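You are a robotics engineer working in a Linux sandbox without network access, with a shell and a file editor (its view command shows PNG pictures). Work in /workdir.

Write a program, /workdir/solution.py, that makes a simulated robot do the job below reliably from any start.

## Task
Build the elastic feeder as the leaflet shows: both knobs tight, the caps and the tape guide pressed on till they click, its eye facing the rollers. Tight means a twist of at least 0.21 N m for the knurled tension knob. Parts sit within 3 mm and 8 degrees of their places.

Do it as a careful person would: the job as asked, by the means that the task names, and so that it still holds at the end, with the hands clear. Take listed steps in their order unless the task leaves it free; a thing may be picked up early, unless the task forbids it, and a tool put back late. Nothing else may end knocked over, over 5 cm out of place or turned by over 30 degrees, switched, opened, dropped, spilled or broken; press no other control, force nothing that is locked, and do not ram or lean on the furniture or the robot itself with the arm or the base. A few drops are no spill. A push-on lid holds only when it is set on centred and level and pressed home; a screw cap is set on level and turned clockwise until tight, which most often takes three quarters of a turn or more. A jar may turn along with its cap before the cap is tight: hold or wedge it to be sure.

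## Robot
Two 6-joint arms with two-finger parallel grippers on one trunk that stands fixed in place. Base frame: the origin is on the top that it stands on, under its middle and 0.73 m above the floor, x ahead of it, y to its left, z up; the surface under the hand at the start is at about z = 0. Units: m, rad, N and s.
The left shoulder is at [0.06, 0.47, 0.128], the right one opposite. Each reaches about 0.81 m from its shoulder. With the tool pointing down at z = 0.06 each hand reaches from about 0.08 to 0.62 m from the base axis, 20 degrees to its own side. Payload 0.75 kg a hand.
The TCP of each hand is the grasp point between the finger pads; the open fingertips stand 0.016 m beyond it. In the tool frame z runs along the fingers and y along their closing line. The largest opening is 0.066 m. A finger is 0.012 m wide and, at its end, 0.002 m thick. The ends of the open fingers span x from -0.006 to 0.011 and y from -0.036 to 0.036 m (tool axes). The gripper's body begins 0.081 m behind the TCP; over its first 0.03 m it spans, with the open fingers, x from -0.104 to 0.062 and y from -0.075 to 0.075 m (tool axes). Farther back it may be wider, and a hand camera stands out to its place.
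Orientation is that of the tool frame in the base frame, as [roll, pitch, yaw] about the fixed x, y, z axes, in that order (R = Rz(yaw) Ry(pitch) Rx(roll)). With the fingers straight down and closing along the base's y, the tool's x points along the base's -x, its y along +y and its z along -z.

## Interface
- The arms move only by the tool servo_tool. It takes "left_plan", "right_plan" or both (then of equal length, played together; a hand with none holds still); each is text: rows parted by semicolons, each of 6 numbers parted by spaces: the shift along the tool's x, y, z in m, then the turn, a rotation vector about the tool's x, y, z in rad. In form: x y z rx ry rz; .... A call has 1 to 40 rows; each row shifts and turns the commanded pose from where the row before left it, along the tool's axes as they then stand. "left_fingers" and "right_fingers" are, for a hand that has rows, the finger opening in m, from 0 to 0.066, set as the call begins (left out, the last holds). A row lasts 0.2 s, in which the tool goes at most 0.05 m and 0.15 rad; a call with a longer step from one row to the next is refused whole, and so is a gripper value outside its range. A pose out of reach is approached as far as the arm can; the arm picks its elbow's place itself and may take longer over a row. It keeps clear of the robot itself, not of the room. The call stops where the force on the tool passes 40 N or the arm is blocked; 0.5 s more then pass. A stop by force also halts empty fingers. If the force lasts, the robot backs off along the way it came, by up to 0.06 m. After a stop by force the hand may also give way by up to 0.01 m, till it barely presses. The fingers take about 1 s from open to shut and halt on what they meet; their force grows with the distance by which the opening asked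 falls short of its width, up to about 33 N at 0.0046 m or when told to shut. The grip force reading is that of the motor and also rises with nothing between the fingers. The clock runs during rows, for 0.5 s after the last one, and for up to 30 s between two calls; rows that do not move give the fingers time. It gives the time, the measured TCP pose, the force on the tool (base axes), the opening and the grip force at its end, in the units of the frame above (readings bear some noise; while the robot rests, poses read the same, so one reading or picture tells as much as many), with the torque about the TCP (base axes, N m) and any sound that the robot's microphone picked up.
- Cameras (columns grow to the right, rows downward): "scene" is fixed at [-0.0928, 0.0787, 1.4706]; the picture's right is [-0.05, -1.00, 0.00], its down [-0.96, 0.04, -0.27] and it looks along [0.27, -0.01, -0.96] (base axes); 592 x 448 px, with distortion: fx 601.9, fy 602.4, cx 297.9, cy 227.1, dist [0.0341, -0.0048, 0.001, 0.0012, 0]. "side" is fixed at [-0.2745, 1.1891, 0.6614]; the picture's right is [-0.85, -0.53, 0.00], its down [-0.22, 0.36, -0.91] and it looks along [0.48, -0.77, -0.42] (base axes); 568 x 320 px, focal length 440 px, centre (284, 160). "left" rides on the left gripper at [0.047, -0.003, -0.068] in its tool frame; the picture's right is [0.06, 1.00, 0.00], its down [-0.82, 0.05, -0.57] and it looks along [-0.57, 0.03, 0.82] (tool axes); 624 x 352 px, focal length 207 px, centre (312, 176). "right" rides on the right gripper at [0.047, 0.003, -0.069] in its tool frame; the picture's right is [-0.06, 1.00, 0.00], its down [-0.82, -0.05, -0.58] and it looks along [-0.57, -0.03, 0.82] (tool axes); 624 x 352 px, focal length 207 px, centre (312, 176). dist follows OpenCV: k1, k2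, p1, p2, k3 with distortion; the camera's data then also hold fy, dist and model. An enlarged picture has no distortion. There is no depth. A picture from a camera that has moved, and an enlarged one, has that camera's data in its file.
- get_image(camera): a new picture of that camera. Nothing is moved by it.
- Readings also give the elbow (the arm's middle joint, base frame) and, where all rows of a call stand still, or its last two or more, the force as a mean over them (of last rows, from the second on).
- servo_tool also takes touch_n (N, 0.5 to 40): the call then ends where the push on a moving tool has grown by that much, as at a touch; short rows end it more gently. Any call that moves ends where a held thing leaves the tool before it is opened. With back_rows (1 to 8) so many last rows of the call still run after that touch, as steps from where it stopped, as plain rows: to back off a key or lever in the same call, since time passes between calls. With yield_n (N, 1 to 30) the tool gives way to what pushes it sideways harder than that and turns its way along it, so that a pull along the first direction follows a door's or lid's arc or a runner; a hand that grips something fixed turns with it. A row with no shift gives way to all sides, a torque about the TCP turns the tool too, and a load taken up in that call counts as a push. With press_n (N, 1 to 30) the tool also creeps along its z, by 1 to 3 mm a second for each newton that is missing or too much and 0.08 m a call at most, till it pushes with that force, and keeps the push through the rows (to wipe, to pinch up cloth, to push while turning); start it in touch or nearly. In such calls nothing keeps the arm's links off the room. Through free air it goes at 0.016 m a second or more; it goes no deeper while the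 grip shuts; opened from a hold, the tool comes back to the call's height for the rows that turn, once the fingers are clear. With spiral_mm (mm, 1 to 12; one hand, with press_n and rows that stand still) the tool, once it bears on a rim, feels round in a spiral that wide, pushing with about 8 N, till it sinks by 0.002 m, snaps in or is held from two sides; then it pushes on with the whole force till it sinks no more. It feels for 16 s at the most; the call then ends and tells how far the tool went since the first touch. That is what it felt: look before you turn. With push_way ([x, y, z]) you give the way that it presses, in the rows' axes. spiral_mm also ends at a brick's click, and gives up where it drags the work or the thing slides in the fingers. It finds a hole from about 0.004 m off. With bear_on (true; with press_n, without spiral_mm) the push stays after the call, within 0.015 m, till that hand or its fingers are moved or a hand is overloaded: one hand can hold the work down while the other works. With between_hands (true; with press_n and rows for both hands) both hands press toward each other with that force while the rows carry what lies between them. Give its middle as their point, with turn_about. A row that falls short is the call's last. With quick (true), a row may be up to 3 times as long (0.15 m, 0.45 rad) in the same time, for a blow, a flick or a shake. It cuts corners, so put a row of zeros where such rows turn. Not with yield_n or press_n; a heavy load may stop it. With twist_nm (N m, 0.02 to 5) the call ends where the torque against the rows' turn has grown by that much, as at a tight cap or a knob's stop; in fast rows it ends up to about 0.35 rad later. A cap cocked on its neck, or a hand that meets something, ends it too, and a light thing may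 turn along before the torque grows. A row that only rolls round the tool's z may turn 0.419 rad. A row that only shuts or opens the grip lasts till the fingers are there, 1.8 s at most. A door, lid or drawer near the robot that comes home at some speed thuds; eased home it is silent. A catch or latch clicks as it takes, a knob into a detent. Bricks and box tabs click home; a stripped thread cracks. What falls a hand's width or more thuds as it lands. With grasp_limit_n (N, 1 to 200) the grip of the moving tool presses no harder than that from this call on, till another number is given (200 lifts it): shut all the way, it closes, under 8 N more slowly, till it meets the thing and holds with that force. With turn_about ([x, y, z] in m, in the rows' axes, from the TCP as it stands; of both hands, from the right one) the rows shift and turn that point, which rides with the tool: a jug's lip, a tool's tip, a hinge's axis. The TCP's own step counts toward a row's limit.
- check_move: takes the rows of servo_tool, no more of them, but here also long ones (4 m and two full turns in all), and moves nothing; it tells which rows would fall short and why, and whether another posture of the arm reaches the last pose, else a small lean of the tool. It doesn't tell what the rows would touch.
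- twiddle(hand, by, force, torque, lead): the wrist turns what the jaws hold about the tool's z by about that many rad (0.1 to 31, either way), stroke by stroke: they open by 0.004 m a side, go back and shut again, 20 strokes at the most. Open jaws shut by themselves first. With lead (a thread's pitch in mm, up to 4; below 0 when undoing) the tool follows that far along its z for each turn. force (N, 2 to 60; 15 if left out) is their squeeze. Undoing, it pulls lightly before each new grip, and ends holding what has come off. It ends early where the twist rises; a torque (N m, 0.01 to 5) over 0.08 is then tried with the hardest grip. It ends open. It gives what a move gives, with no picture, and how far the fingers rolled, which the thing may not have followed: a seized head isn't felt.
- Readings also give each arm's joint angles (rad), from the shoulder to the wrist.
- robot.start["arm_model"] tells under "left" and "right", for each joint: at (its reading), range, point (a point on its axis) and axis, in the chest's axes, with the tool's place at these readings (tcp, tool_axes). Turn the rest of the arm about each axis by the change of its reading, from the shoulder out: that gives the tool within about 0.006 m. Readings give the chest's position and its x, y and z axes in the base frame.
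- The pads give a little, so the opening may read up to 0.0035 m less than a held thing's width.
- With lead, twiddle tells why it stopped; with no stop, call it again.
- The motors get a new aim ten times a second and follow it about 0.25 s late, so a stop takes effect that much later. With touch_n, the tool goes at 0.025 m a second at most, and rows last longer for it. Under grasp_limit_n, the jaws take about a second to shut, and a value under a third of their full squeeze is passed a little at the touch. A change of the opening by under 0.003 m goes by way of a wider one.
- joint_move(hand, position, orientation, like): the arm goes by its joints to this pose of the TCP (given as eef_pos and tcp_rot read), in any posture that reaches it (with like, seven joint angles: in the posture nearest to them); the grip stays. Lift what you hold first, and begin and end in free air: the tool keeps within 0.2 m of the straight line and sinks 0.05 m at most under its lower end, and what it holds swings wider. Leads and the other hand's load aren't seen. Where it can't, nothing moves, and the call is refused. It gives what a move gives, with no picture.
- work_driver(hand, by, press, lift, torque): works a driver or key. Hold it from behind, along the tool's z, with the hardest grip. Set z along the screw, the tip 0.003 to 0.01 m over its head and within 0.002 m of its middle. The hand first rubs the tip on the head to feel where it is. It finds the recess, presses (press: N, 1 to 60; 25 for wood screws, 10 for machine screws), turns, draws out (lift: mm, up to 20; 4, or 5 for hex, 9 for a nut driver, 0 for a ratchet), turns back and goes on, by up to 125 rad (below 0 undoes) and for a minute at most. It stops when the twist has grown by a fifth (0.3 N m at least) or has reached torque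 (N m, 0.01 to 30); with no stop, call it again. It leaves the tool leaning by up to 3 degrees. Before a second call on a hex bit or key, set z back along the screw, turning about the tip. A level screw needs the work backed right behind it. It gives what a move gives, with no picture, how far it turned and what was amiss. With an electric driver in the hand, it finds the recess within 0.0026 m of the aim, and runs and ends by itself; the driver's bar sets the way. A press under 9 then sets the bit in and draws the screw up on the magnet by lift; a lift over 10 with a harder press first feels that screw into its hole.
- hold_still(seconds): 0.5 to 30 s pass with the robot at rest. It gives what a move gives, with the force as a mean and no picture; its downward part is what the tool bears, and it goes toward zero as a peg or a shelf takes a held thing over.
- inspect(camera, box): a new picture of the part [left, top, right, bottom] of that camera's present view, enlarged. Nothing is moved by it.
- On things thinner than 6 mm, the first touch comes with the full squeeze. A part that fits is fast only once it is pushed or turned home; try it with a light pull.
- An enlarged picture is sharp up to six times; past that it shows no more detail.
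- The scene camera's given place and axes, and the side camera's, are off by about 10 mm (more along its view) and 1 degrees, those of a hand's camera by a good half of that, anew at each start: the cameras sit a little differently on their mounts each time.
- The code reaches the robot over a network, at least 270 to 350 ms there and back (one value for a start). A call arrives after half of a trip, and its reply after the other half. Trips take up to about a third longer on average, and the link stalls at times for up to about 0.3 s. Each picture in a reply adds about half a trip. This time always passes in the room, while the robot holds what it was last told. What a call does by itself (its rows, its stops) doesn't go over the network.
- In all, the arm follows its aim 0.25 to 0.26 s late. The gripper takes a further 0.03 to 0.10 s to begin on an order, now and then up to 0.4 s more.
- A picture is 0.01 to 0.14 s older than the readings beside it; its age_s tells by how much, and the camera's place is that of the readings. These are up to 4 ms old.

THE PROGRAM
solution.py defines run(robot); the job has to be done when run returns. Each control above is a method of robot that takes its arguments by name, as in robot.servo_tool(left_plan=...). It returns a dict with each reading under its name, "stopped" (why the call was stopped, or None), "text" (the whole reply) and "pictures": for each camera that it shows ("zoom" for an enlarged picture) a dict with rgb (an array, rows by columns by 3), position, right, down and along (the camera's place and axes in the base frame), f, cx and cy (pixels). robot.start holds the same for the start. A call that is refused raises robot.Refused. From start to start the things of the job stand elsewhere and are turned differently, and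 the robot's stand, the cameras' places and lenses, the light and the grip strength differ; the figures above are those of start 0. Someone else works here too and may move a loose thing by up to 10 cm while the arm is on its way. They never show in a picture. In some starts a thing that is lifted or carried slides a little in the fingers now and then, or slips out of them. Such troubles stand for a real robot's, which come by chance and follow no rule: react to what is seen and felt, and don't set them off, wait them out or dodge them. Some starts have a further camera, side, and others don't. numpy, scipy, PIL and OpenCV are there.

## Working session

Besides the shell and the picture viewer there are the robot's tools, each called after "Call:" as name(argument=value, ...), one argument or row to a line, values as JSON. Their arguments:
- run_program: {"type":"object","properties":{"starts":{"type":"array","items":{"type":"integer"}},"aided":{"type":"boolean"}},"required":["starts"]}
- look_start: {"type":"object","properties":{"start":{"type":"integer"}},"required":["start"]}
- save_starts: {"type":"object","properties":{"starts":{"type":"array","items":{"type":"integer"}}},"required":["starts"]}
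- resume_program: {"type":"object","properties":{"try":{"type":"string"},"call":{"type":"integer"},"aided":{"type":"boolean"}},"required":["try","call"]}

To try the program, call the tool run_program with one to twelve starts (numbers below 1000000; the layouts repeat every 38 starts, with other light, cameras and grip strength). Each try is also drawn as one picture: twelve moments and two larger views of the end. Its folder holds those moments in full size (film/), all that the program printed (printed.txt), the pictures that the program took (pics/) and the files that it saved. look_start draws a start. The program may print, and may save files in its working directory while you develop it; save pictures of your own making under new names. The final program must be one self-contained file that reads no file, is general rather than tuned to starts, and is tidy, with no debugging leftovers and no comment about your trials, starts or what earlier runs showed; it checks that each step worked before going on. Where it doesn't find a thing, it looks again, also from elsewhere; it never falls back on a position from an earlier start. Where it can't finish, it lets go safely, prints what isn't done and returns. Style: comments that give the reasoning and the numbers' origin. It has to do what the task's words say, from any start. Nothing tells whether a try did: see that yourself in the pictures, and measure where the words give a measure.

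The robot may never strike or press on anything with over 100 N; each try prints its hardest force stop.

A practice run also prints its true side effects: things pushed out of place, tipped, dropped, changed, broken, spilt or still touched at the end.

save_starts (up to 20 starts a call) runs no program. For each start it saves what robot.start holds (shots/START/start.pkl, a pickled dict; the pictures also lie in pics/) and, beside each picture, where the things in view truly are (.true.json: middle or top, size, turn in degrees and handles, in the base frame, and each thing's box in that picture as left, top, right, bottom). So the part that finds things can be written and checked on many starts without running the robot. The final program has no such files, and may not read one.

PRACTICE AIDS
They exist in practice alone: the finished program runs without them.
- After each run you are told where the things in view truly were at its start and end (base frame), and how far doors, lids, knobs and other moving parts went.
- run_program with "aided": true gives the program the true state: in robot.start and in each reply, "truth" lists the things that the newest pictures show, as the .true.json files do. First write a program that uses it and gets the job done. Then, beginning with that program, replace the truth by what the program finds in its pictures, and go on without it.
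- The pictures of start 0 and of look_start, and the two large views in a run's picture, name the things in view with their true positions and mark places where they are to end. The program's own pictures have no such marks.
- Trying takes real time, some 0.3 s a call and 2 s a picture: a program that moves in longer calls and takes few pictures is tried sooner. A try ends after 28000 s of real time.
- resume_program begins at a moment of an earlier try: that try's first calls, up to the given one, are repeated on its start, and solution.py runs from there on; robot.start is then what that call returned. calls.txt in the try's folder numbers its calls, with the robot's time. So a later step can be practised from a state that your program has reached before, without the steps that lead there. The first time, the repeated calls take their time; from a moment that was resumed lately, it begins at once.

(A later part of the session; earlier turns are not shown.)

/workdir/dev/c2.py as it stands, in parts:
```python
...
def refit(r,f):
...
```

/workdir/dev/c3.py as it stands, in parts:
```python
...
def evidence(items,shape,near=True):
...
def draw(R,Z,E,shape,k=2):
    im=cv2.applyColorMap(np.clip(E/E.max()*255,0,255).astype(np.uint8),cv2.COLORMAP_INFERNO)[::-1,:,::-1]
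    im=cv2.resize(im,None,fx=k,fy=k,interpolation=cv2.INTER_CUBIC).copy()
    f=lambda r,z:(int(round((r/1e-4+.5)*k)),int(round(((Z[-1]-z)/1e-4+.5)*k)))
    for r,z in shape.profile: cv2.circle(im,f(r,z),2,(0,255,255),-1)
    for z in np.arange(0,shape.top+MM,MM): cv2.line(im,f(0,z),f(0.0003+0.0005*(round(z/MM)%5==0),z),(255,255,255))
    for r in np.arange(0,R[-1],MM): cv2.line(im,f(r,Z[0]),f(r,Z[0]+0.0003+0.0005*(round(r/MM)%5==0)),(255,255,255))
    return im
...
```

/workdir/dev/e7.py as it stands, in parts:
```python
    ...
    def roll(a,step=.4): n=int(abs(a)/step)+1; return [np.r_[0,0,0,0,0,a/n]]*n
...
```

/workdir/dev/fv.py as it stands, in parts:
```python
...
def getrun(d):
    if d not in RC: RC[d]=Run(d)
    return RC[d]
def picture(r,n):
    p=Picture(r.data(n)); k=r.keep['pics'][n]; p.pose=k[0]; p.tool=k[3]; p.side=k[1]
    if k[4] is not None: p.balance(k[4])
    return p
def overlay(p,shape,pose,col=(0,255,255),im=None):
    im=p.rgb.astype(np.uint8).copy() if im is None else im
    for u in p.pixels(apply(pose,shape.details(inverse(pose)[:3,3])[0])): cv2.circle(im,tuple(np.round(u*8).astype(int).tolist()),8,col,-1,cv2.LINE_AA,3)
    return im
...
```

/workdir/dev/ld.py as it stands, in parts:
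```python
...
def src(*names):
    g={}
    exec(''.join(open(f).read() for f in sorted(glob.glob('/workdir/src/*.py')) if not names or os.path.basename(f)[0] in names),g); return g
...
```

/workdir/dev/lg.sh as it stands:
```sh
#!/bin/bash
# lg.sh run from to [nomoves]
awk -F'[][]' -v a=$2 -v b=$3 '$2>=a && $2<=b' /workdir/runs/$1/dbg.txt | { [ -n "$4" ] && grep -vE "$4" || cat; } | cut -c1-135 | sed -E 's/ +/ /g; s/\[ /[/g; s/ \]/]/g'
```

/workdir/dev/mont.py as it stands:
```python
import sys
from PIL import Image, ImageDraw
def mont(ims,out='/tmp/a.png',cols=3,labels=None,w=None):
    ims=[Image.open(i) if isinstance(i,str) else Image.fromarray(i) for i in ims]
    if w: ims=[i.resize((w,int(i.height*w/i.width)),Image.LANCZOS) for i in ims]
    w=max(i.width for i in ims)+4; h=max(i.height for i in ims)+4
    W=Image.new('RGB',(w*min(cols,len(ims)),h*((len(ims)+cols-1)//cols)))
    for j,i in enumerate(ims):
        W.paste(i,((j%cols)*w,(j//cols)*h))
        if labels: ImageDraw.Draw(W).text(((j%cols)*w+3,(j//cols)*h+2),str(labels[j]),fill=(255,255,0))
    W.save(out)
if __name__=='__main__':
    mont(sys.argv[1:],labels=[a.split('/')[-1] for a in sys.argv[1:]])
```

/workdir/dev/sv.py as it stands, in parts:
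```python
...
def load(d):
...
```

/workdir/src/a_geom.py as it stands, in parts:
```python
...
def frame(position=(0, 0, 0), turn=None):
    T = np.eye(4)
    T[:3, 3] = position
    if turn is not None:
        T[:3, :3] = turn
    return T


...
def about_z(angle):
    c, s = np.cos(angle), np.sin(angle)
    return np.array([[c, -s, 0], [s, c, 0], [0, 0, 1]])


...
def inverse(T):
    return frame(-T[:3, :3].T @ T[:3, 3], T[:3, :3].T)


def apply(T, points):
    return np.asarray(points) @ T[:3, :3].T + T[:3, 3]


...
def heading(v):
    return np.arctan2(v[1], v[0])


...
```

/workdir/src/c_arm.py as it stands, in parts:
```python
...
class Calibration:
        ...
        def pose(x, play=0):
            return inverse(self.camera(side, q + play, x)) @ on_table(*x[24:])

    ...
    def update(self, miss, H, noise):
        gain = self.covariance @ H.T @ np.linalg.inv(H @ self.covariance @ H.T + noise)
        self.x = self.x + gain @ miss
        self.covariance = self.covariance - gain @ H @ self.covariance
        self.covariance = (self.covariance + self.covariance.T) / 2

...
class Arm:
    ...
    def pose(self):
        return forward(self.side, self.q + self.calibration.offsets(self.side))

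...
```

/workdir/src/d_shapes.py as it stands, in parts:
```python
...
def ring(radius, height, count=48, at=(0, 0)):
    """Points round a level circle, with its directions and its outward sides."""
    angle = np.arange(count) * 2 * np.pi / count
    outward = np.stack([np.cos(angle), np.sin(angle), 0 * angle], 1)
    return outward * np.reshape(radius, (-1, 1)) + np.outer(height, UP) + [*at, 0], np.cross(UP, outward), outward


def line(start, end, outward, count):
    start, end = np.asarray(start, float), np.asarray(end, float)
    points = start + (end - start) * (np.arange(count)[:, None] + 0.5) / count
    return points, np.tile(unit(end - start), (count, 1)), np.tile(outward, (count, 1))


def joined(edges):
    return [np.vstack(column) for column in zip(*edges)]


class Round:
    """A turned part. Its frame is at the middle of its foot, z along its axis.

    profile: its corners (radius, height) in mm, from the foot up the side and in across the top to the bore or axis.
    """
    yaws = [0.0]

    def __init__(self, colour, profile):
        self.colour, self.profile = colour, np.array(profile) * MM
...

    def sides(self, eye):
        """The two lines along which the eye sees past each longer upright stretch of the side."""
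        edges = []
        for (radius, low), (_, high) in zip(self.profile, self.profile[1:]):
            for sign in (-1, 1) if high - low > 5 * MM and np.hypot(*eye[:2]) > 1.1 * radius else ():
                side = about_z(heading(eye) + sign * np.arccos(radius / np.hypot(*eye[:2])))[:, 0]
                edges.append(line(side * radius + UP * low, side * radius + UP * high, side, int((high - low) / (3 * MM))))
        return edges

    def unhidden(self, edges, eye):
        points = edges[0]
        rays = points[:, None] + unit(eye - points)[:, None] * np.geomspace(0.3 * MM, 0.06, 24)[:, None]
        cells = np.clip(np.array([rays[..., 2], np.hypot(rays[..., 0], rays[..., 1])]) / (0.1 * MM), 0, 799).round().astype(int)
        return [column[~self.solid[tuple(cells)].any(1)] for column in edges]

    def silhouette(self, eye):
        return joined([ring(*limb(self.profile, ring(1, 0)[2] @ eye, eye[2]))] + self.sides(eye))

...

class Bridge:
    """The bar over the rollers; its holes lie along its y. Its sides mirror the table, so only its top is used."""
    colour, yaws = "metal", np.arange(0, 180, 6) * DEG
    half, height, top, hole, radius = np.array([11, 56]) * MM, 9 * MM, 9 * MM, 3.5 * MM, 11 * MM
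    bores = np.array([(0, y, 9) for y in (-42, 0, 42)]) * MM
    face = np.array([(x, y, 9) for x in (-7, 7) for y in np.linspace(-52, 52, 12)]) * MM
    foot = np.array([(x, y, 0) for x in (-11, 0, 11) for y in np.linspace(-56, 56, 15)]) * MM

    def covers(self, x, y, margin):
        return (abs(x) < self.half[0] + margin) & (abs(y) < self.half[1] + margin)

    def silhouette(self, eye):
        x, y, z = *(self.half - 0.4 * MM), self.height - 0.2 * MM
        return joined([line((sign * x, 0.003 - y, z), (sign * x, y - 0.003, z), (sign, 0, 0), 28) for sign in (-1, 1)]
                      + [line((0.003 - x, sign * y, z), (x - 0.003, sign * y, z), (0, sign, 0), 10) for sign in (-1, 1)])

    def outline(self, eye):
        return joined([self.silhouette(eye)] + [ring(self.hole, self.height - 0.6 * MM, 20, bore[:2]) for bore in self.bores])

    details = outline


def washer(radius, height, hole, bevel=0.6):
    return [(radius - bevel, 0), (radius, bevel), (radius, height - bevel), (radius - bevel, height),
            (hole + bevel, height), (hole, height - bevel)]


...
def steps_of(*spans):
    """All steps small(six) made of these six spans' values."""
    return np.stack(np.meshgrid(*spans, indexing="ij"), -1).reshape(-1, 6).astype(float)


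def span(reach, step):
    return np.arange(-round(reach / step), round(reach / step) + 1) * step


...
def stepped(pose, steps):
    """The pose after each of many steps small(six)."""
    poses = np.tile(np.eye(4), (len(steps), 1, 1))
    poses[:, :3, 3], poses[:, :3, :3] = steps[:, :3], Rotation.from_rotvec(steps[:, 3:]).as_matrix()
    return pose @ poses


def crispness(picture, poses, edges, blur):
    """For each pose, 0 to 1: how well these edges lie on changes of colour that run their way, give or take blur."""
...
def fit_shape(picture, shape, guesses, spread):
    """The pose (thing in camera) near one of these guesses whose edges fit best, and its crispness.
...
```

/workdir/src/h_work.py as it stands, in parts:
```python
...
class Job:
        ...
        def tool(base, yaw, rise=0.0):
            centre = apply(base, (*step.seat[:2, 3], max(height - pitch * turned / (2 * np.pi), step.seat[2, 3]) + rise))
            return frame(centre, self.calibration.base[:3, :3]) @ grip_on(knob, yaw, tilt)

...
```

```bash
cd /workdir/dev && python - <<'E'
from ld import *
G=src('a','b','c'); globals().update(G)
for d in ('014_start0','014_start4'):
    L=pickle.load(open('/workdir/runs/%s/log.pkl'%d,'rb')); k=0
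    M={m[0]:m for m in L['keep']['moves']}
    for i,c in enumerate(L['calls']):
        if isinstance(c[2],dict) and 'out of reach' in c[2]['text'] and k<4:
            k+=1; print(d,i+1,[l for l in c[2]['text'].split('\n') if 'out of reach' in l][0][:260], M[i+1][2].round(2),M[i+1][3].round(2))
print([ (j['range']) for j in L['start']['arm_model']['left']['joints']] if 'joints' in L['start']['arm_model']['left'] else L['start']['arm_model']['left'])
L=pickle.load(open('/workdir/runs/014_start4/log.pkl','rb'))
for n in (90,93): print(L['calls'][n-1][2]['stopped'])
print(L['calls'][0][1],L['calls'][0][2]['text'][:150])
E
cd ..; dev/lg.sh 014_start4 85 97; dev/lg.sh 014_start17 457 463 'base (l|r)'
```

```text
014_start0 442 left hand out of reach, approached as far as the arm can: row 8 (row 8: the arm would meet the robot's body; short by 0.008 m and 0.0 rad) [-0.96 -0.24  2.71  0.77  0.82 -2.28] [-0.95 -0.29  2.69  0.74  0.85 -2.23]
014_start0 443 left hand out of reach, approached as far as the arm can: row 1 (row 1: the arm would meet the robot's body; short by 0.012 m and 0.017 rad) [-0.96 -0.24  2.71  0.77  0.82 -2.28] [-0.95 -0.28  2.69  0.74  0.85 -2.23]
014_start0 444 left hand out of reach, approached as far as the arm can: row 1 (row 1: the arm would meet the robot's body; short by 0.003 m and 0.0 rad) [-0.96 -0.17  2.73  0.83  0.76 -2.35] [-0.95 -0.29  2.7   0.74  0.85 -2.23]
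014_start0 1002 right hand out of reach, approached as far as the arm can: row 3 (row 3: the arm would meet the robot's body; short by 0.008 m and 0.0 rad) [-0.15 -0.36  2.96  0.96  1.   -2.5 ] [-0.13 -0.68  2.87  0.83  1.23 -2.18]
014_start4 20 right hand out of reach, approached as far as the arm can: row 4 (row 4: joint 5 at its end (1 is at the shoulder); short by 0.011 m and 0.0 rad) [ 1.31  0.32  1.26  0.    1.57 -1.27] [1.31 0.5  0.46 0.   2.19 0.  ]
{'at': [0.87214, 0.13614, 0.0, 1.18386, -0.00087, 1.83452, 0.87197], 'range': [[-3.05433, 3.05433], [-1.81514, 1.22173], [0.0, 0.0], [0.03491, 3.10669], [-3.05433, 3.05433], [-1.8326, 2.19911], [-3.05433, 3.05433]], 'point': [[0.06, 0.47, -0.048], [0.06, 0.47, 0.0], [0.06, 0.47, 0.0], [0.1241, 0.3936, 0.2892], [0.2487, 0.2453, 0.3388], [0.311, 0.1711, 0.3636], [0.3103, 0.1722, 0.2589]], 'axis': [[0.0, 0.0, -1.0], [0.7658, 0.6431, 0.0], [0.0, 0.0, 0.0], [0.7658, 0.6431, 0.0], [-0.623, 0.7418, -0.2482], [0.7656, 0.6433, 0.0009], [0.0076, -0.0104, 0.9999]], 'slides': [False, False, False, False, False, False, False], 'tcp': [0.3096, 0.1732, 0.1639], 'tool_axes': [[-1.0, -0.0008, 0.0068], [-0.0007, 0.9999, 0.0104], [-0.0068, 0.0104, -0.9999]]}
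stopped in row 5 (right hand): the force on the tool passed its limit at 53 N (the readings are from after the stop); the commanded pose is now the measured one
stopped in row 2 (right hand): the force on the tool passed its limit at 42 N (the readings are from after the stop); the commanded pose is now the measured one
{'hand': 'left', 'position': [0.3252538885408462, 0.49972514430089254, 0.30788420159950886], 'orientation': [3.1399501952040105, 0.03126862175493228, 3.139797234802652]} time: 2.1
left_eef_pos: [0.329, 0.4993, 0.302]
left_tcp_rot: [-3.14, 0.009, 3.14]
left_force: [2.4, 0.0, 1.9]
left_torque: [0.0, 0.07, -0.01]
left_gri
[85] . l 4 [180. -15. 87.] err [-0.3 1. -1.1] F [-0. 0. -2.] w 31.7 
[85] DONE the small roller on the front pin
[85] == the large roller on the middle pin right cost 0.5 direct [0.36 -0.077] tilt 0.00
[86] . l 34 [329. 500. 300.] err [-0.8 -0.2 -0.] F [0. -0. -2.] w 31.7 
[87] . r 26 [372. -128. 20.] err [10.3 -52.3 -67.9] F [-5. -8. 6.] w 47.0 
[89] measure large roller [-0.1 4.7] yaw 0 z 0.8 0.28
[90] . r 7 [373. -126. 20.] err [11.4 -54.8 -32.] F [1. 3. 0.] w 46.9 stopped in row 5 (right hand): the force on the tool passe
[91] measure large roller [-0.4 1.5] yaw 0 z 0.8 0.24
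[92] . r 9 [365. -65. 49.] err [3.9 4.4 26.5] F [-2. -4. 20.] w 45.0 
[93] . r 2 [367. -61. 50.] err [5.8 8. 26.6] F [-0. -1. 5.] w 44.9 stopped in row 2 (right hand): the force on the tool passed i
[93] SETBACK the right arm was stopped: stopped in row 2 (right hand): the force on the tool passed its limit at 42 N (the readings are
[94] . r 5 [368. -62. 50.] err [6.2 7.7 26.8] F [-0. -1. 1.] w 53.1 
[94] == the large roller on the middle pin right cost 0.5 direct [0.36 -0.071] tilt 0.00
[95] . r 9 [363. -68. 99.] err [1.6 1. 10.9] F [1. 1. 1.] w 48.1 
[97] SETBACK the large roller isn't where it was seen
[457] . l 2 [297. 80. 121.] err [0.3 1.2 -3.7] F [-2. 3. -0.] w 29.7 
[458] . l 7 [298. 78. 113.] err [1.5 -0.2 0.4] F [-2. 1. 3.] w 29.7 
[459] load pad [0.6 0.6 16.4] moved [-0.1 -0. -0.4] [-0.6 1.4 0.] 0.68
[460] offset [0.75 1.08] miss 1.32 over entry -8.4 [0.8 1.3 -0.1]
[461] . l 17 [298. 79. 97.] err [1.5 -0.1 70.7] F [0. 0. -2.] w 30.2 stopped in row 8 (left hand): the force on the tool passed 
[461] pressed pad height 67.7 
[462] . l 5 [298. 79. 98.] err [0.4 0. 0.4] F [0. -1. -1.] w 39.9 
```

```bash
cd /workdir; dev/lg.sh 014_start4 18 40 'base|new' | grep '\. r'; cd dev; python - <<'E'
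from ld import *
G=src('a','b','c'); globals().update(G)
L=pickle.load(open('/workdir/runs/014_start4/log.pkl','rb'))
for i,c in enumerate(L['calls']):
    if isinstance(c[2],dict) and 'out of reach' in c[2]['text']: print(i+1,[l for l in c[2]['text'].split('\n') if 'out of reach' in l][0][:500])
c=L['calls'][86]; print(c[2]['text'][:100].split('\n')[0], c[2]['right_joint angles'],[m[2:4] for m in L['keep']['moves'] if m[0]==87])
E
cd ..; dev/lg.sh 014_start17 462 474 'base (l|r)'
```

```text
[18] . r 52 [174. -40. 239.] err [-1.8 -0.3 -1.2] F [-1. -5. -2.] w 66.0 
[20] . r 86 [172. -50. 343.] err [-3.7 -10.4 143.3] F [-2. -5. -5.] w 66.0 
[21] . r 86 [200. -18. 236.] err [24.6 21.3 35.7] F [2. 5. 3.] w 66.0 
[22] . r 86 [229. 10. 130.] err [53.8 49.5 -69.8] F [-0. 2. 1.] w 66.0 
[24] . r 30 [231. 9. 128.] err [55.6 47.8 -71.8] F [-2. -5. -1.] w 66.0 
[26] . r 19 [294. 60. 98.] err [95.7 21. -72.3] F [2. 6. -0.] w 66.0 
[28] . r 11 [161. -61. 129.] err [11.5 74.7 -71.3] F [1. 4. -0.] w 66.0 
[30] . r 23 [114. -466. 229.] err [-216.3 33.7 -71.1] F [1. 0. 2.] w 66.0 
[32] . r 18 [-198. -572. 229.] err [-317.7 187.6 -71.2] F [2. 1. -1.] w 66.0 
[40] . r 18 [107. -463. 231.] err [-223.1 36.6 -68.8] F [-1. 1. -0.] w 66.0 
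20 right hand out of reach, approached as far as the arm can: row 4 (row 4: joint 5 at its end (1 is at the shoulder); short by 0.011 m and 0.0 rad)
time: 212.5 [0.841, 0.531, 0.0, 1.532, -0.014, 1.079, 0.567] [(array([ 0.9243,  0.5515,  1.252 , -0.0078,  1.3318,  0.0792]), array([ 0.8409,  0.5277,  1.5353, -0.0156,  1.0766,  0.5687]))]
[462] . l 5 [298. 79. 98.] err [0.4 0. 0.4] F [0. -1. -1.] w 39.9 
[464] on pin pad [-1.2 -0.3 2.8] 0.68
[465] . l 9 [301. 73. 51.] err [3.2 -5.2 17.2] F [0. -2. 1.] w 39.9 
[466] . l 2 [298. 77. 33.] err [0.2 -1.2 -1.] F [-0. -1. 1.] w 39.9 
[467] . l 5 [298. 78. 33.] err [0.4 -0.7 -1.6] F [-0. 1. 4.] w 29.8 
[468] . l 3 [298. 78. 33.] err [0.5 -0.8 4.2] F [-1. 3. 14.] w 29.8 
[468] pressed pad height 1.2 
[469] . l 2 [298. 78. 33.] err [0.5 -0.8 0.] F [-0. 2. 8.] w 29.8 
[470] . l 5 [297. 79. 29.] err [-0.5 0.3 -3.7] F [0. -0. 2.] w 39.9 
[472] on pin pad [-0. -0.6 -0.3] 0.58
[473] . l 7 [297. 78. 131.] err [-1.1 0.4 -3.9] F [-0. -0. -2.] w 39.9 
[473] DONE the pad on the outer spindle
[473] == the pad on the inner spindle left cost 0.5 direct [0.375 0.23] tilt 0.00
[474] . l 13 [378. 226. 98.] err [1.7 -2.7 15.] F [-2. 2. -1.] w 48.2 
```

```bash
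cd /workdir/dev && cat > c5.py <<'E'
# evidence maps with a trial profile: 
from c3 import *
def items_for(kind,tags,runs,shape,maxn=14,minscore=0.3):
    out=[]
    for d in runs:
        r=getrun(d); F=[f for f in r.keep['fits'] if f[1]==kind and f[0] in tags and f[4]>minscore]
        out+=[(r,f) for f in F]
    out=out[::max(1,len(out)//maxn)]
    SHAPES[kind]=shape; res=[]
    for r,f in out:
        p,(pose,sc)=refit(r,f); res.append((p,pose,sc,f[0]))
    return res
RUNS=['014_start0','014_start1','014_start4','014_start17']
if __name__=='__main__':
    ims=[]
    top=Round('black',[(13.8,15),(4.3,15)]); top.solid[:]=0
    it=items_for('knob',('table',),RUNS,top); print([(round(s,2),round((p.pose@T)[2,3]/MM,1)) for p,T,s,t in it])
    ims.append(draw(*evidence([i[:2] for i in it],SHAPES['knob'].__class__('black',washer(15,15,4.3))),top,3))
    for kind in ('cap','guide'):
        it=items_for(kind,('table','pin'),RUNS,SHAPES[kind]); sh=SHAPES[kind]; sh.top=sh.height+2*MM
        ims.append(draw(*evidence([i[:2] for i in it],sh),sh,3))
    mont(ims)
E
python c5.py
```

```text
[(np.float64(0.51), np.float64(1.4)), (np.float64(0.58), np.float64(1.0)), (np.float64(0.46), np.float64(0.8)), (np.float64(0.52), np.float64(0.9)), (np.float64(0.5), np.float64(1.2)), (np.float64(0.53), np.float64(0.7)), (np.float64(0.39), np.float64(0.7)), (np.float64(0.46), np.float64(1.1)), (np.float64(0.4), np.float64(1.1)), (np.float64(0.46), np.float64(0.8)), (np.float64(0.54), np.float64(0.6)), (np.float64(0.59), np.float64(1.2)), (np.float64(0.61), np.float64(1.3))]
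```

View /tmp/a.png

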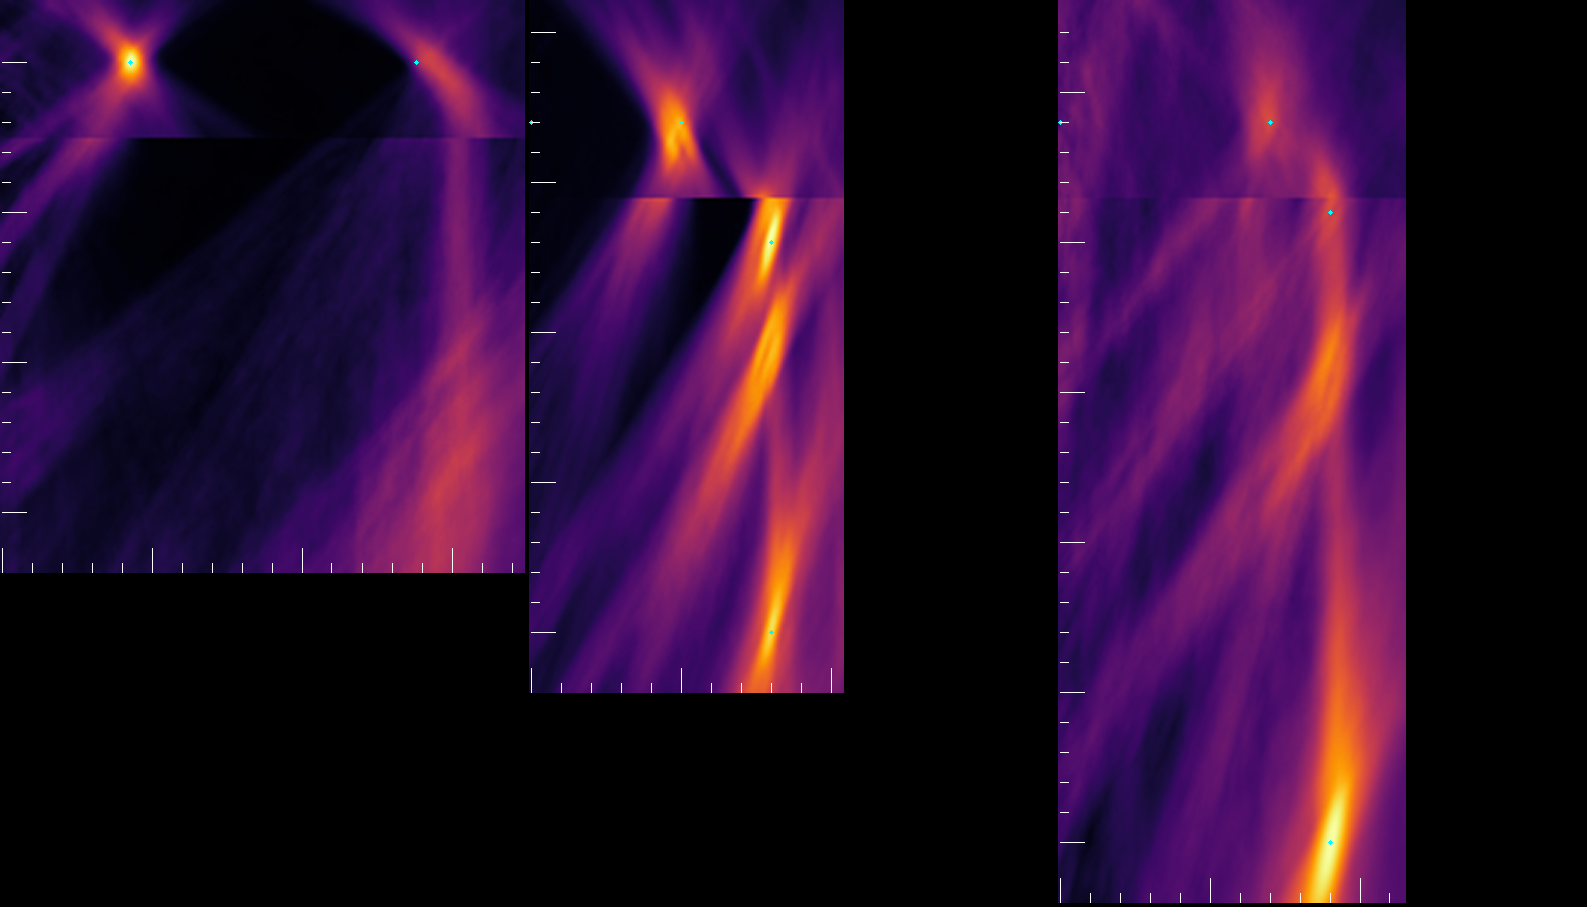

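```bash
cd /workdir/dev && cat > c6.py <<'E'
from c5 import *
top=Round('black',[(13.8,15),(4.3,15)]); top.solid[:]=0; SHAPES['knob']=top
ims=[]
for d,n in (('014_start17',842),('014_start4',737),('014_start17',888),('014_start4',769)):
    r=getrun(d); f=[f for f in r.keep['fits'] if f[2]==n][0]; p=picture(r,n)
    im=np.clip(255*(p.rgb/255)**0.5,0,255).astype(np.uint8)[:,130:490]
    im=cv2.createCLAHE(3,(3,3)).apply(cv2.cvtColor(im,cv2.COLOR_RGB2GRAY))
    ims.append(cv2.cvtColor(cv2.resize(im,None,fx=2.2,fy=2.2,interpolation=cv2.INTER_CUBIC),cv2.COLOR_GRAY2RGB)[40:740])
mont(ims,cols=2)
E
python c6.py
```

```text
(no output)
```

View /tmp/a.png

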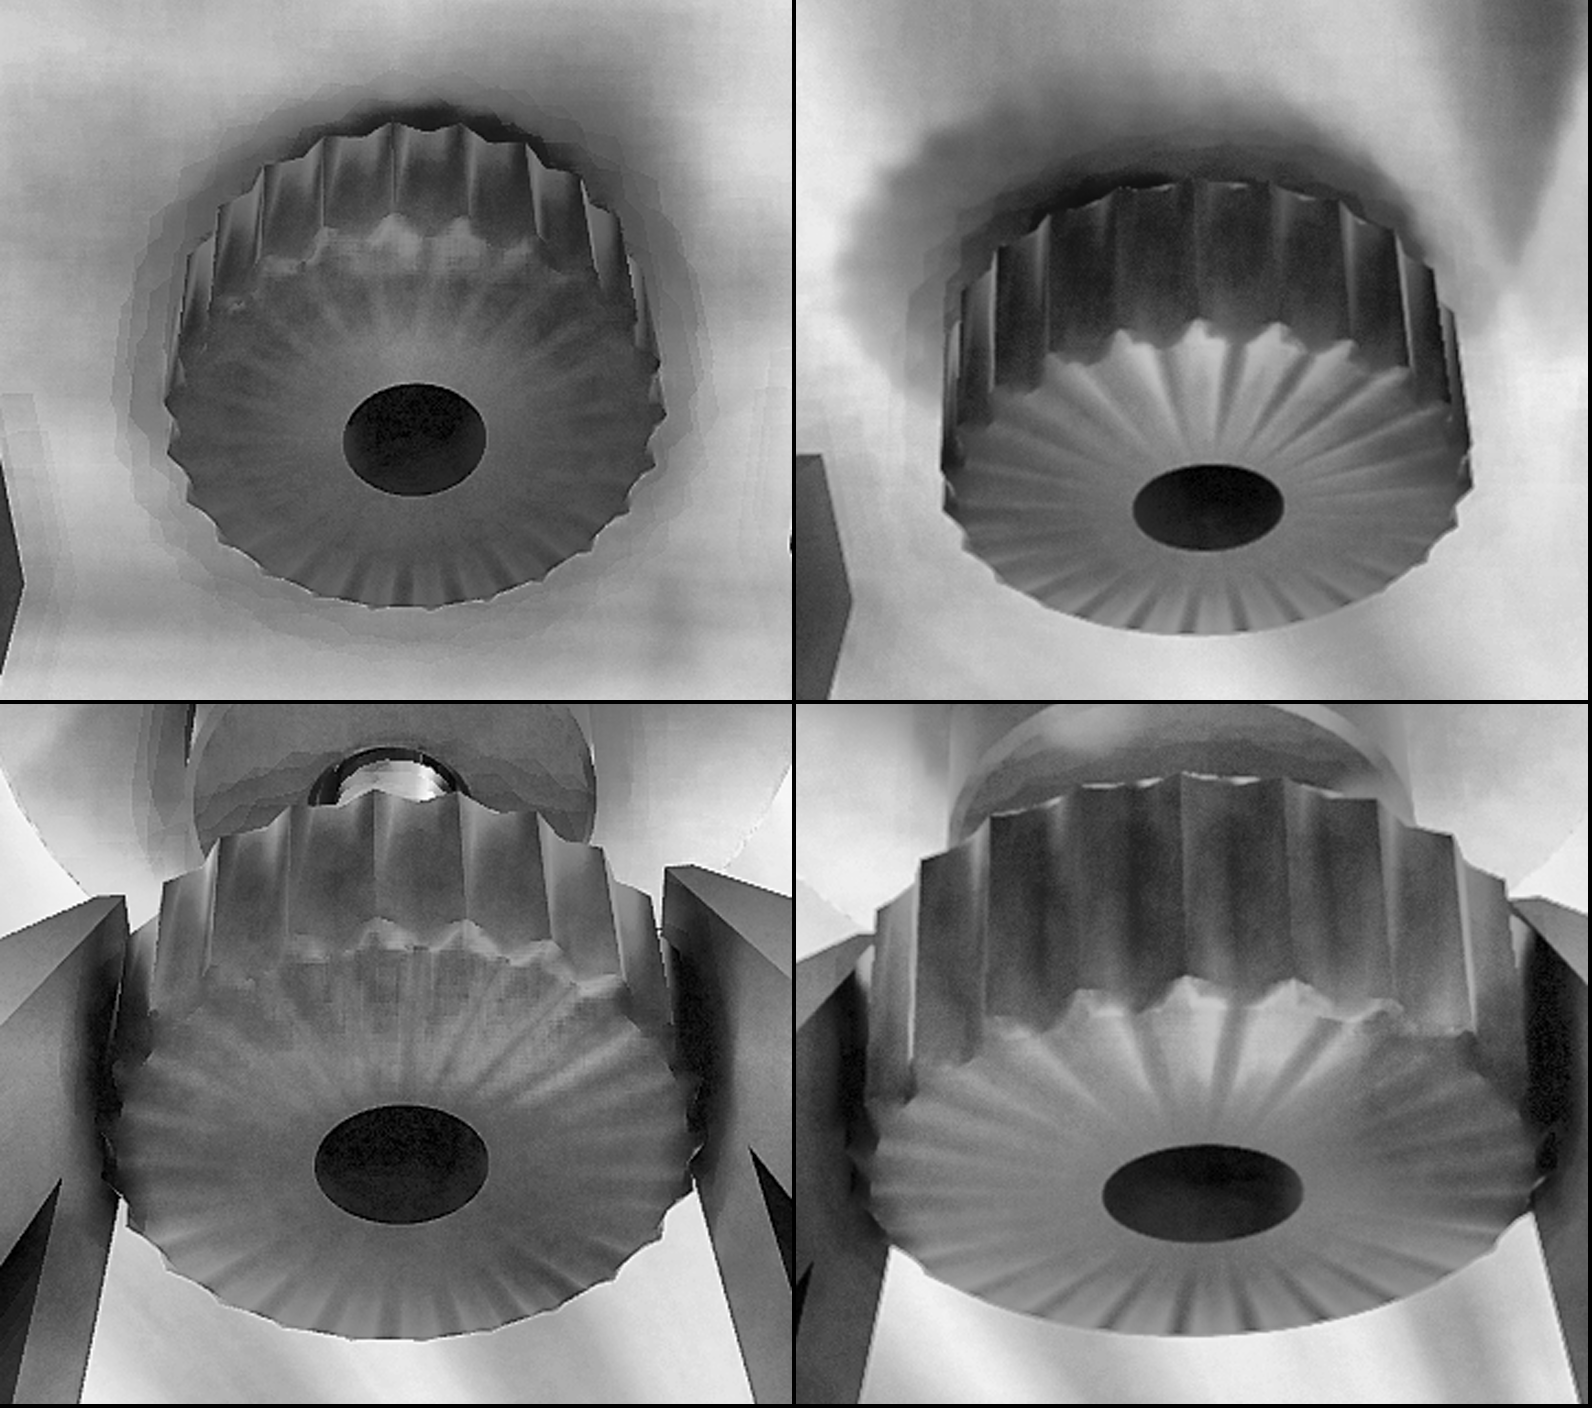

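```bash
cd /workdir && python - <<'E'
f='src/d_shapes.py'; s=open(f).read()
s=s.replace('''class Bridge:''','''class Knob(Round):
    """A tension knob: a ring of pointed flutes over a hub that never shows from above."""

    def __init__(self, flutes=20, tip=15.2, valley=14.3, low=3, high=14, rim=14.2, top=15, hole=4.3):
        super().__init__("black", [(valley, low), (valley, top), (hole, top)])
        self.period, self.radius = 2 * np.pi / flutes, (tip + valley) / 2 * MM
        corners, _, outward = ring(np.tile([tip, valley, valley], flutes) * MM, np.tile([high, top, top], flutes) * MM, 3 * flutes)
        edges = [ring(rim * MM, top * MM), ring(hole * MM, top * MM)]
        for level in (corners, corners * [1, 1, 0] + UP * low * MM):
            edges += [line(*ends, side, 2) for *ends, side in zip(level, np.roll(level, -1, 0), outward)]
        self.edges = joined(edges)
        self.tip = [(tip * MM, low * MM), (tip * MM, high * MM)]

    def details(self, eye):
        return self.unhidden(joined([self.edges] + upright_sides(self.tip, eye)), eye)


class Bridge:''')
a=s.index('    def sides(self, eye):'); b=s.index('    def unhidden(')
s=s[:a]+s[b:]
s=s.replace('self.sides(eye)','upright_sides(self.profile, eye)')
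s=s.replace('''class Round:''','''def upright_sides(profile, eye):
    """The two lines along which the eye sees past each longer upright stretch of a turned part's side."""
    edges = []
    for (radius, low), (_, high) in zip(profile, profile[1:]):
        for sign in (-1, 1) if high - low > 5 * MM and np.hypot(*eye[:2]) > 1.1 * radius else ():
            side = about_z(heading(eye) + sign * np.arccos(radius / np.hypot(*eye[:2])))[:, 0]
            edges.append(line(side * radius + UP * low, side * radius + UP * high, side, int((high - low) / (3 * MM))))
    return edges


class Round:''',1)
open(f,'w').write(s)
E
cd dev && cat > c7.py <<'E'
from c5 import *
from scipy.optimize import minimize
def views(kind,tags,maxn,minscore=.3,runs=RUNS):
    out=[(getrun(d),f) for d in runs for f in getrun(d).keep['fits'] if f[1]==kind and f[0] in tags and f[4]>minscore]
    return [[picture(r,f[2]),f[3],f[0],f] for r,f in out[::max(1,len(out)//maxn)]]
def pose_fit(v,sh,first,turns=0):
    p,pose,tag,f=v
    if tag!='hand':
        ref=inverse(p.pose) if tag=='table' else f[6]; T=inverse(ref)@pose
        g=ref@frame((*T[:2,3],0),about_z(heading(T[:,0]))); s=span(2*MM*first,MM)
        return fit_shape(p,sh,stepped(g,steps_of(s,s,0,0,0,turns)),np.array([.5*MM,.5*MM,.15*MM,.002,.002,.02*np.any(turns)]))
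    s=span(2*MM*first,MM)
    return fit_shape(p,sh,stepped(pose,steps_of(s,s,s,0,0,turns)),np.array([.7*MM]*3+[.02,.02,.02*np.any(turns)]))
def tune(V,make,x,turns=0,rounds=4):
    for k in range(rounds):
        sh=make(x); S=[]
        for v in V: v[1],s=pose_fit(v,sh,k==0,turns); S.append(s)
        def cost(y):
            sh=make(y); return -np.mean([crispness(p,T[None],sh.details(inverse(T)[:3,3]),(0.25 if k<2 else .15)*MM)[0] for p,T,_,_ in V])+0.002*np.sum((y-x)**2)
        x=x.copy()
        for i in list(range(len(x)))*1:
            c=[(cost(x+np.eye(len(x))[i]*d),d) for d in (-.6,-.3,-.1,0,.1,.3,.6)]; x[i]+=min(c)[1]
        print(k,'%.3f'%np.mean(S),x.round(2),flush=True)
    return x,S
if __name__=='__main__':
    V=views('knob',('table',),10)
    for n in (18,20,22,24):
        print(n,np.round([pose_fit(v,Knob(n),1,np.arange(0,360/n,2)*DEG)[1] for v in V],2))
E
time python c7.py
```

```text
18 [0.56 0.45 0.54 0.49 0.55 0.52 0.46 0.49 0.35 0.52 0.48 0.54 0.52]
20 [0.51 0.5  0.51 0.49 0.55 0.52 0.44 0.44 0.34 0.52 0.47 0.51 0.48]
22 [0.54 0.47 0.53 0.48 0.55 0.5  0.41 0.48 0.36 0.49 0.44 0.54 0.51]
24 [0.61 0.51 0.6  0.5  0.61 0.53 0.49 0.54 0.37 0.58 0.51 0.65 0.55]
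real	0m14.787s
user	0m11.699s
sys	0m2.836s
```

```bash
cd /workdir/dev && cat > c8.py <<'E'
from c7 import *
V=views('knob',('table',),10)+views('knob',('hand',),10)
x,S=tune(V,lambda y:Knob(24,*y),np.array([15.2,14.3,3,14,14.2,15,4.3]),np.arange(0,15,2.5)*DEG,6)
print(np.round(S,2)); sh=Knob(24,*x)
mont([overlay(v[0],sh,v[1],im=np.clip(255*(v[0].rgb/255)**0.6,0,255).astype(np.uint8))[:,110:510] for v in V[1::3]],cols=4)
E
time python c8.py
```

```text
0 0.475 [14.6 14.4  2.9 14.6 14.3 15.   4.4]
1 0.528 [14.7 14.4  3.  14.7 14.4 15.   4.4]
2 0.540 [14.8 14.4  3.3 14.8 14.5 15.   4.4]
3 0.566 [14.8 14.5  3.6 14.8 14.6 15.   4.4]
4 0.597 [14.8 14.5  3.6 14.8 14.6 15.   4.4]
5 0.596 [14.8 14.5  3.7 14.8 14.6 15.   4.4]
[0.65 0.47 0.64 0.54 0.66 0.5  0.63 0.65 0.39 0.58 0.47 0.65 0.52 0.64 0.63 0.66 0.65 0.64 0.65 0.63 0.63 0.62 0.61 0.62]
real	0m36.637s
user	0m29.821s
sys	0m6.314s
```

View /tmp/a.png

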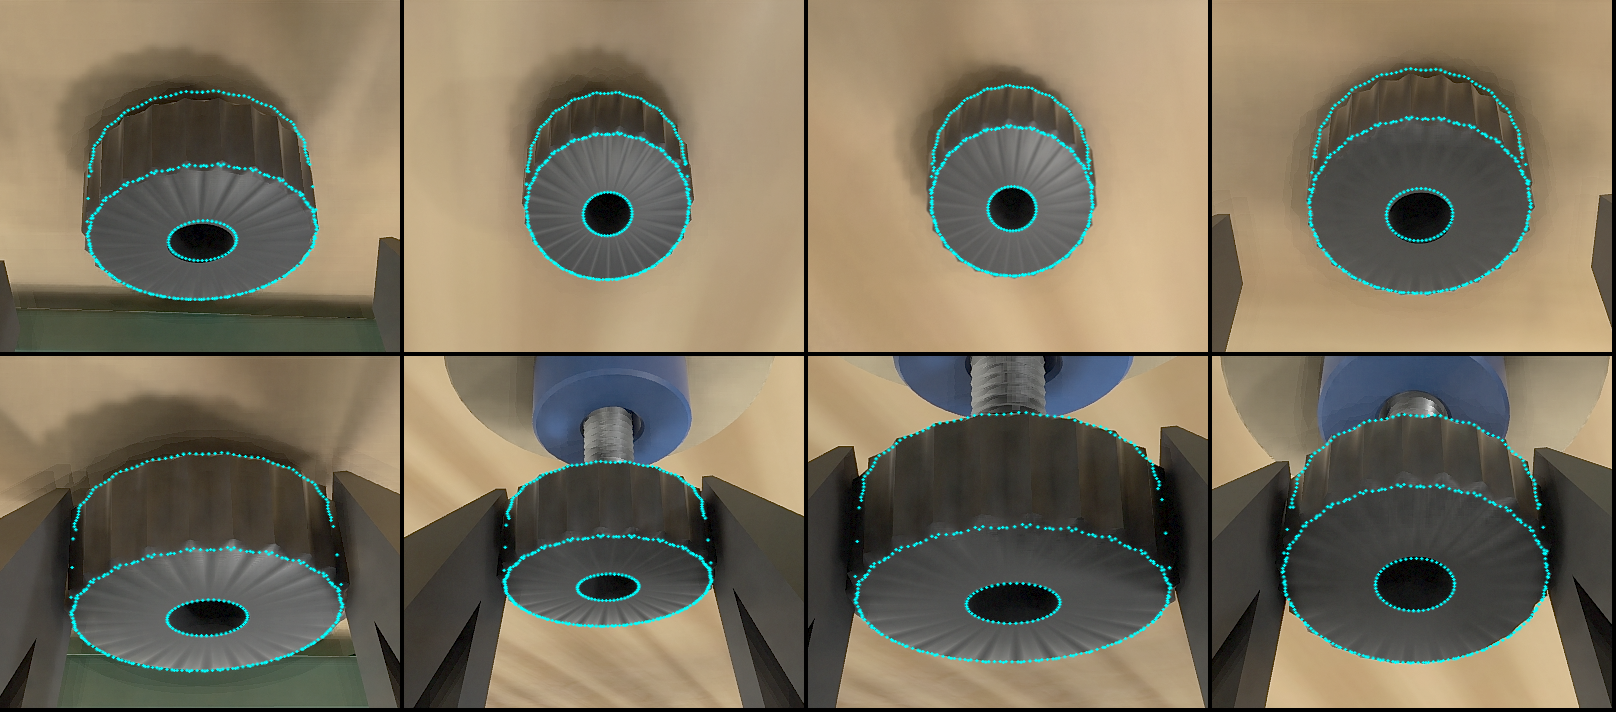

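```bash
cd /workdir/dev && cat > c9.py <<'E'
from c7 import *
V=views('knob',('table',),14)
for H in (14.5,15,15.5,16,16.5):
    k=(100-H)/85
    x,S=tune(V,lambda y:Round('black',[(y[0],y[1]),(y[0],H-1),(y[2],H),(y[3],H)]),np.array([14.8*k,H-11,14.4*k,4.4*k]),0,2)
    print('H',H)
for H in (15,16):
    x,S=tune(V,lambda y:Knob(24,y[0],y[1],y[2],H-1,y[3],H,y[4]),np.array([15.2,14.4,H-11,14.3,4.35]),np.arange(0,15,2.5)*DEG,3)
E
time python c9.py; python - <<'E'
import json,glob
for f in glob.glob('/workdir/shots/0/pics/*scene*.true.json')[:1]:
    t=json.load(open(f)); t=t if isinstance(t,list) else t.get('things',t)
    for x in t:
        if 'knob' in str(x) or 'base' in str(x)[:40] or 'guide' in str(x): print(x)
E
```

```text
0 0.512 [15.49  2.9  14.48  4.43]
1 0.557 [15.49  2.6  14.58  4.43]
H 14.5
0 0.506 [15.4  3.4 14.5  4.3]
1 0.554 [15.4  3.1 14.5  4.4]
H 15
0 0.507 [15.31  3.9  14.42  4.37]
1 0.561 [15.31  3.6  14.42  4.37]
H 15.5
0 0.505 [15.23  4.4  14.33  4.35]
1 0.564 [15.23  4.3  14.33  4.35]
H 16
0 0.511 [15.14  4.9  14.25  4.32]
1 0.564 [15.14  4.9  14.25  4.32]
H 16.5
0 0.596 [15.2  14.5   4.1  14.4   4.35]
1 0.601 [15.2  14.6   4.2  14.5   4.35]
2 0.598 [15.3  14.6   4.3  14.4   4.35]
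0 0.578 [15.1  14.5   5.3  14.4   4.35]
1 0.586 [15.1  14.5   5.3  14.4   4.35]
2 0.580 [15.1  14.4   5.3  14.3   4.35]
{'name': 'feeder base', 'centre': [0.325, 0.04, 0.052], 'size': [0.28, 0.13, 0.104], 'yaw': -90.0, 'tilt': 0, 'foot_top_z': [0.0, 0.105], 'box': [257, 200, 369, 256]}
{'name': 'knurled tension knob', 'centre': [0.255, -0.227, 0.008], 'size': [0.03, 0.03, 0.015], 'yaw': -74.0, 'tilt': 0, 'foot_top_z': [0.0, 0.015], 'box': [414, 243, 426, 256]}
{'name': 'knurled tension knob', 'centre': [0.309, -0.137, 0.008], 'size': [0.03, 0.03, 0.015], 'yaw': -93.0, 'tilt': 0, 'foot_top_z': [0.0, 0.015], 'box': [376, 224, 388, 236]}
real	0m28.208s
user	0m24.638s
sys	0m3.315s
```

```bash
cd /workdir/dev && cat > c10.py <<'E'
from c7 import *
def check(kind,sh,turns=0,maxn=60):
    # first fit after a pick: part stands on the table; repeat fits: scatter in the tool frame
    first=[];jit=[];sc=[]
    for d in RUNS:
        r=getrun(d); F=r.keep['fits']; last=None; k=0
        for i,f in enumerate(F):
            if f[1]!=kind or f[0]!='hand': last=None; k=0; continue
            k+=1
            if k>7: continue
            v=[picture(r,f[2]),f[3],'hand',f]; v[1],_=pose_fit(v,sh,2,turns); pose,s=pose_fit(v,sh,1,turns); p=v[0]; sc.append(s)
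            T=p.pose@pose; H=inverse(p.tool)@T
            if F[i-1][0]=='table': first.append([T[2,3]/MM,*(p.tool[:3,:3].T@(T[:3,2]-UP))[:2]/DEG])
            elif last is not None: jit.append([*(H-last)[:3,3]/MM,*(H-last)[:2,2]/DEG])
            last=H
    print(kind,'score %.2f min %.2f'%(np.mean(sc),np.min(sc)),'first z,tx,ty',np.median(first,0).round(1),'+-',np.std(first,0).round(1),'jitter',np.percentile(np.abs(jit),75,axis=0).round(2),flush=True)
if __name__=='__main__':
    check('knob',Round('black',[(14.9,3.7),(14.9,14.7),(14.5,15),(4.4,15)]))
    check('knob',Round('black',[(14.9,3.7),(14.55,15),(4.4,15)]))
    check('knob',Knob(24,15.3,14.55,4.2,14,14.45,15,4.38),np.arange(0,15,3)*DEG)
    for k in SHAPES:
        if k!='knob': check(k,SHAPES[k],span(1*DEG,1*DEG) if k=='bridge' else 0)
E
time python c10.py
```

```text
knob score 0.55 min 0.31 first z,tx,ty [-1.3  0.6  0. ] +- [1.3 1.2 0.4] jitter [2.72 0.3  2.82 2.82 0.99]
knob score 0.62 min 0.34 first z,tx,ty [-1.   0.   0.5] +- [1.1 0.6 0.6] jitter [1.35 0.36 1.45 1.89 1.4 ]
knob score 0.55 min 0.30 first z,tx,ty [-0.2 -0.1 -0.2] +- [0.9 0.4 0.5] jitter [2.53 0.55 2.25 2.42 1.18]
small roller score 0.68 min 0.58 first z,tx,ty [0.2 0.3 0.1] +- [1.1 0.2 0.2] jitter [0.17 0.09 0.18 0.16 0.15]
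large roller score 0.74 min 0.67 first z,tx,ty [-0.4  0.2  0.2] +- [1.6 0.2 0.2] jitter [0.09 0.07 0.2  0.09 0.18]
bridge score 0.87 min 0.82 first z,tx,ty [ 1.2 -0.5  0.2] +- [0.8 0.3 0.4] jitter [0.45 0.13 0.47 0.52 0.93]
cap score 0.72 min 0.64 first z,tx,ty [ 0.5 -0.1  0.1] +- [1.  1.3 0.3] jitter [0.29 0.18 0.42 0.59 0.69]
guide score 0.55 min 0.50 first z,tx,ty [-0.8 -0.1  0.3] +- [1.5 0.8 0.6] jitter [0.76 0.24 1.42 1.35 0.84]
pad score 0.69 min 0.61 first z,tx,ty [0.9 0.9 0.5] +- [0.9 0.7 0.5] jitter [0.29 0.1  0.34 0.98 0.88]
plate score 0.73 min 0.28 first z,tx,ty [0.8 0.4 0. ] +- [1.2 0.5 0.3] jitter [0.09 0.09 0.21 0.48 0.72]
spool score 0.75 min 0.62 first z,tx,ty [ 2. -0. -0.] +- [1.3 0.3 0.2] jitter [0.12 0.11 0.08 0.11 0.21]
collar score 0.69 min 0.64 first z,tx,ty [ 1.  -0.   0.1] +- [0.8 0.6 0.1] jitter [0.17 0.12 0.3  0.47 0.7 ]
real	3m9.401s
user	2m58.895s
sys	0m2.357s
```

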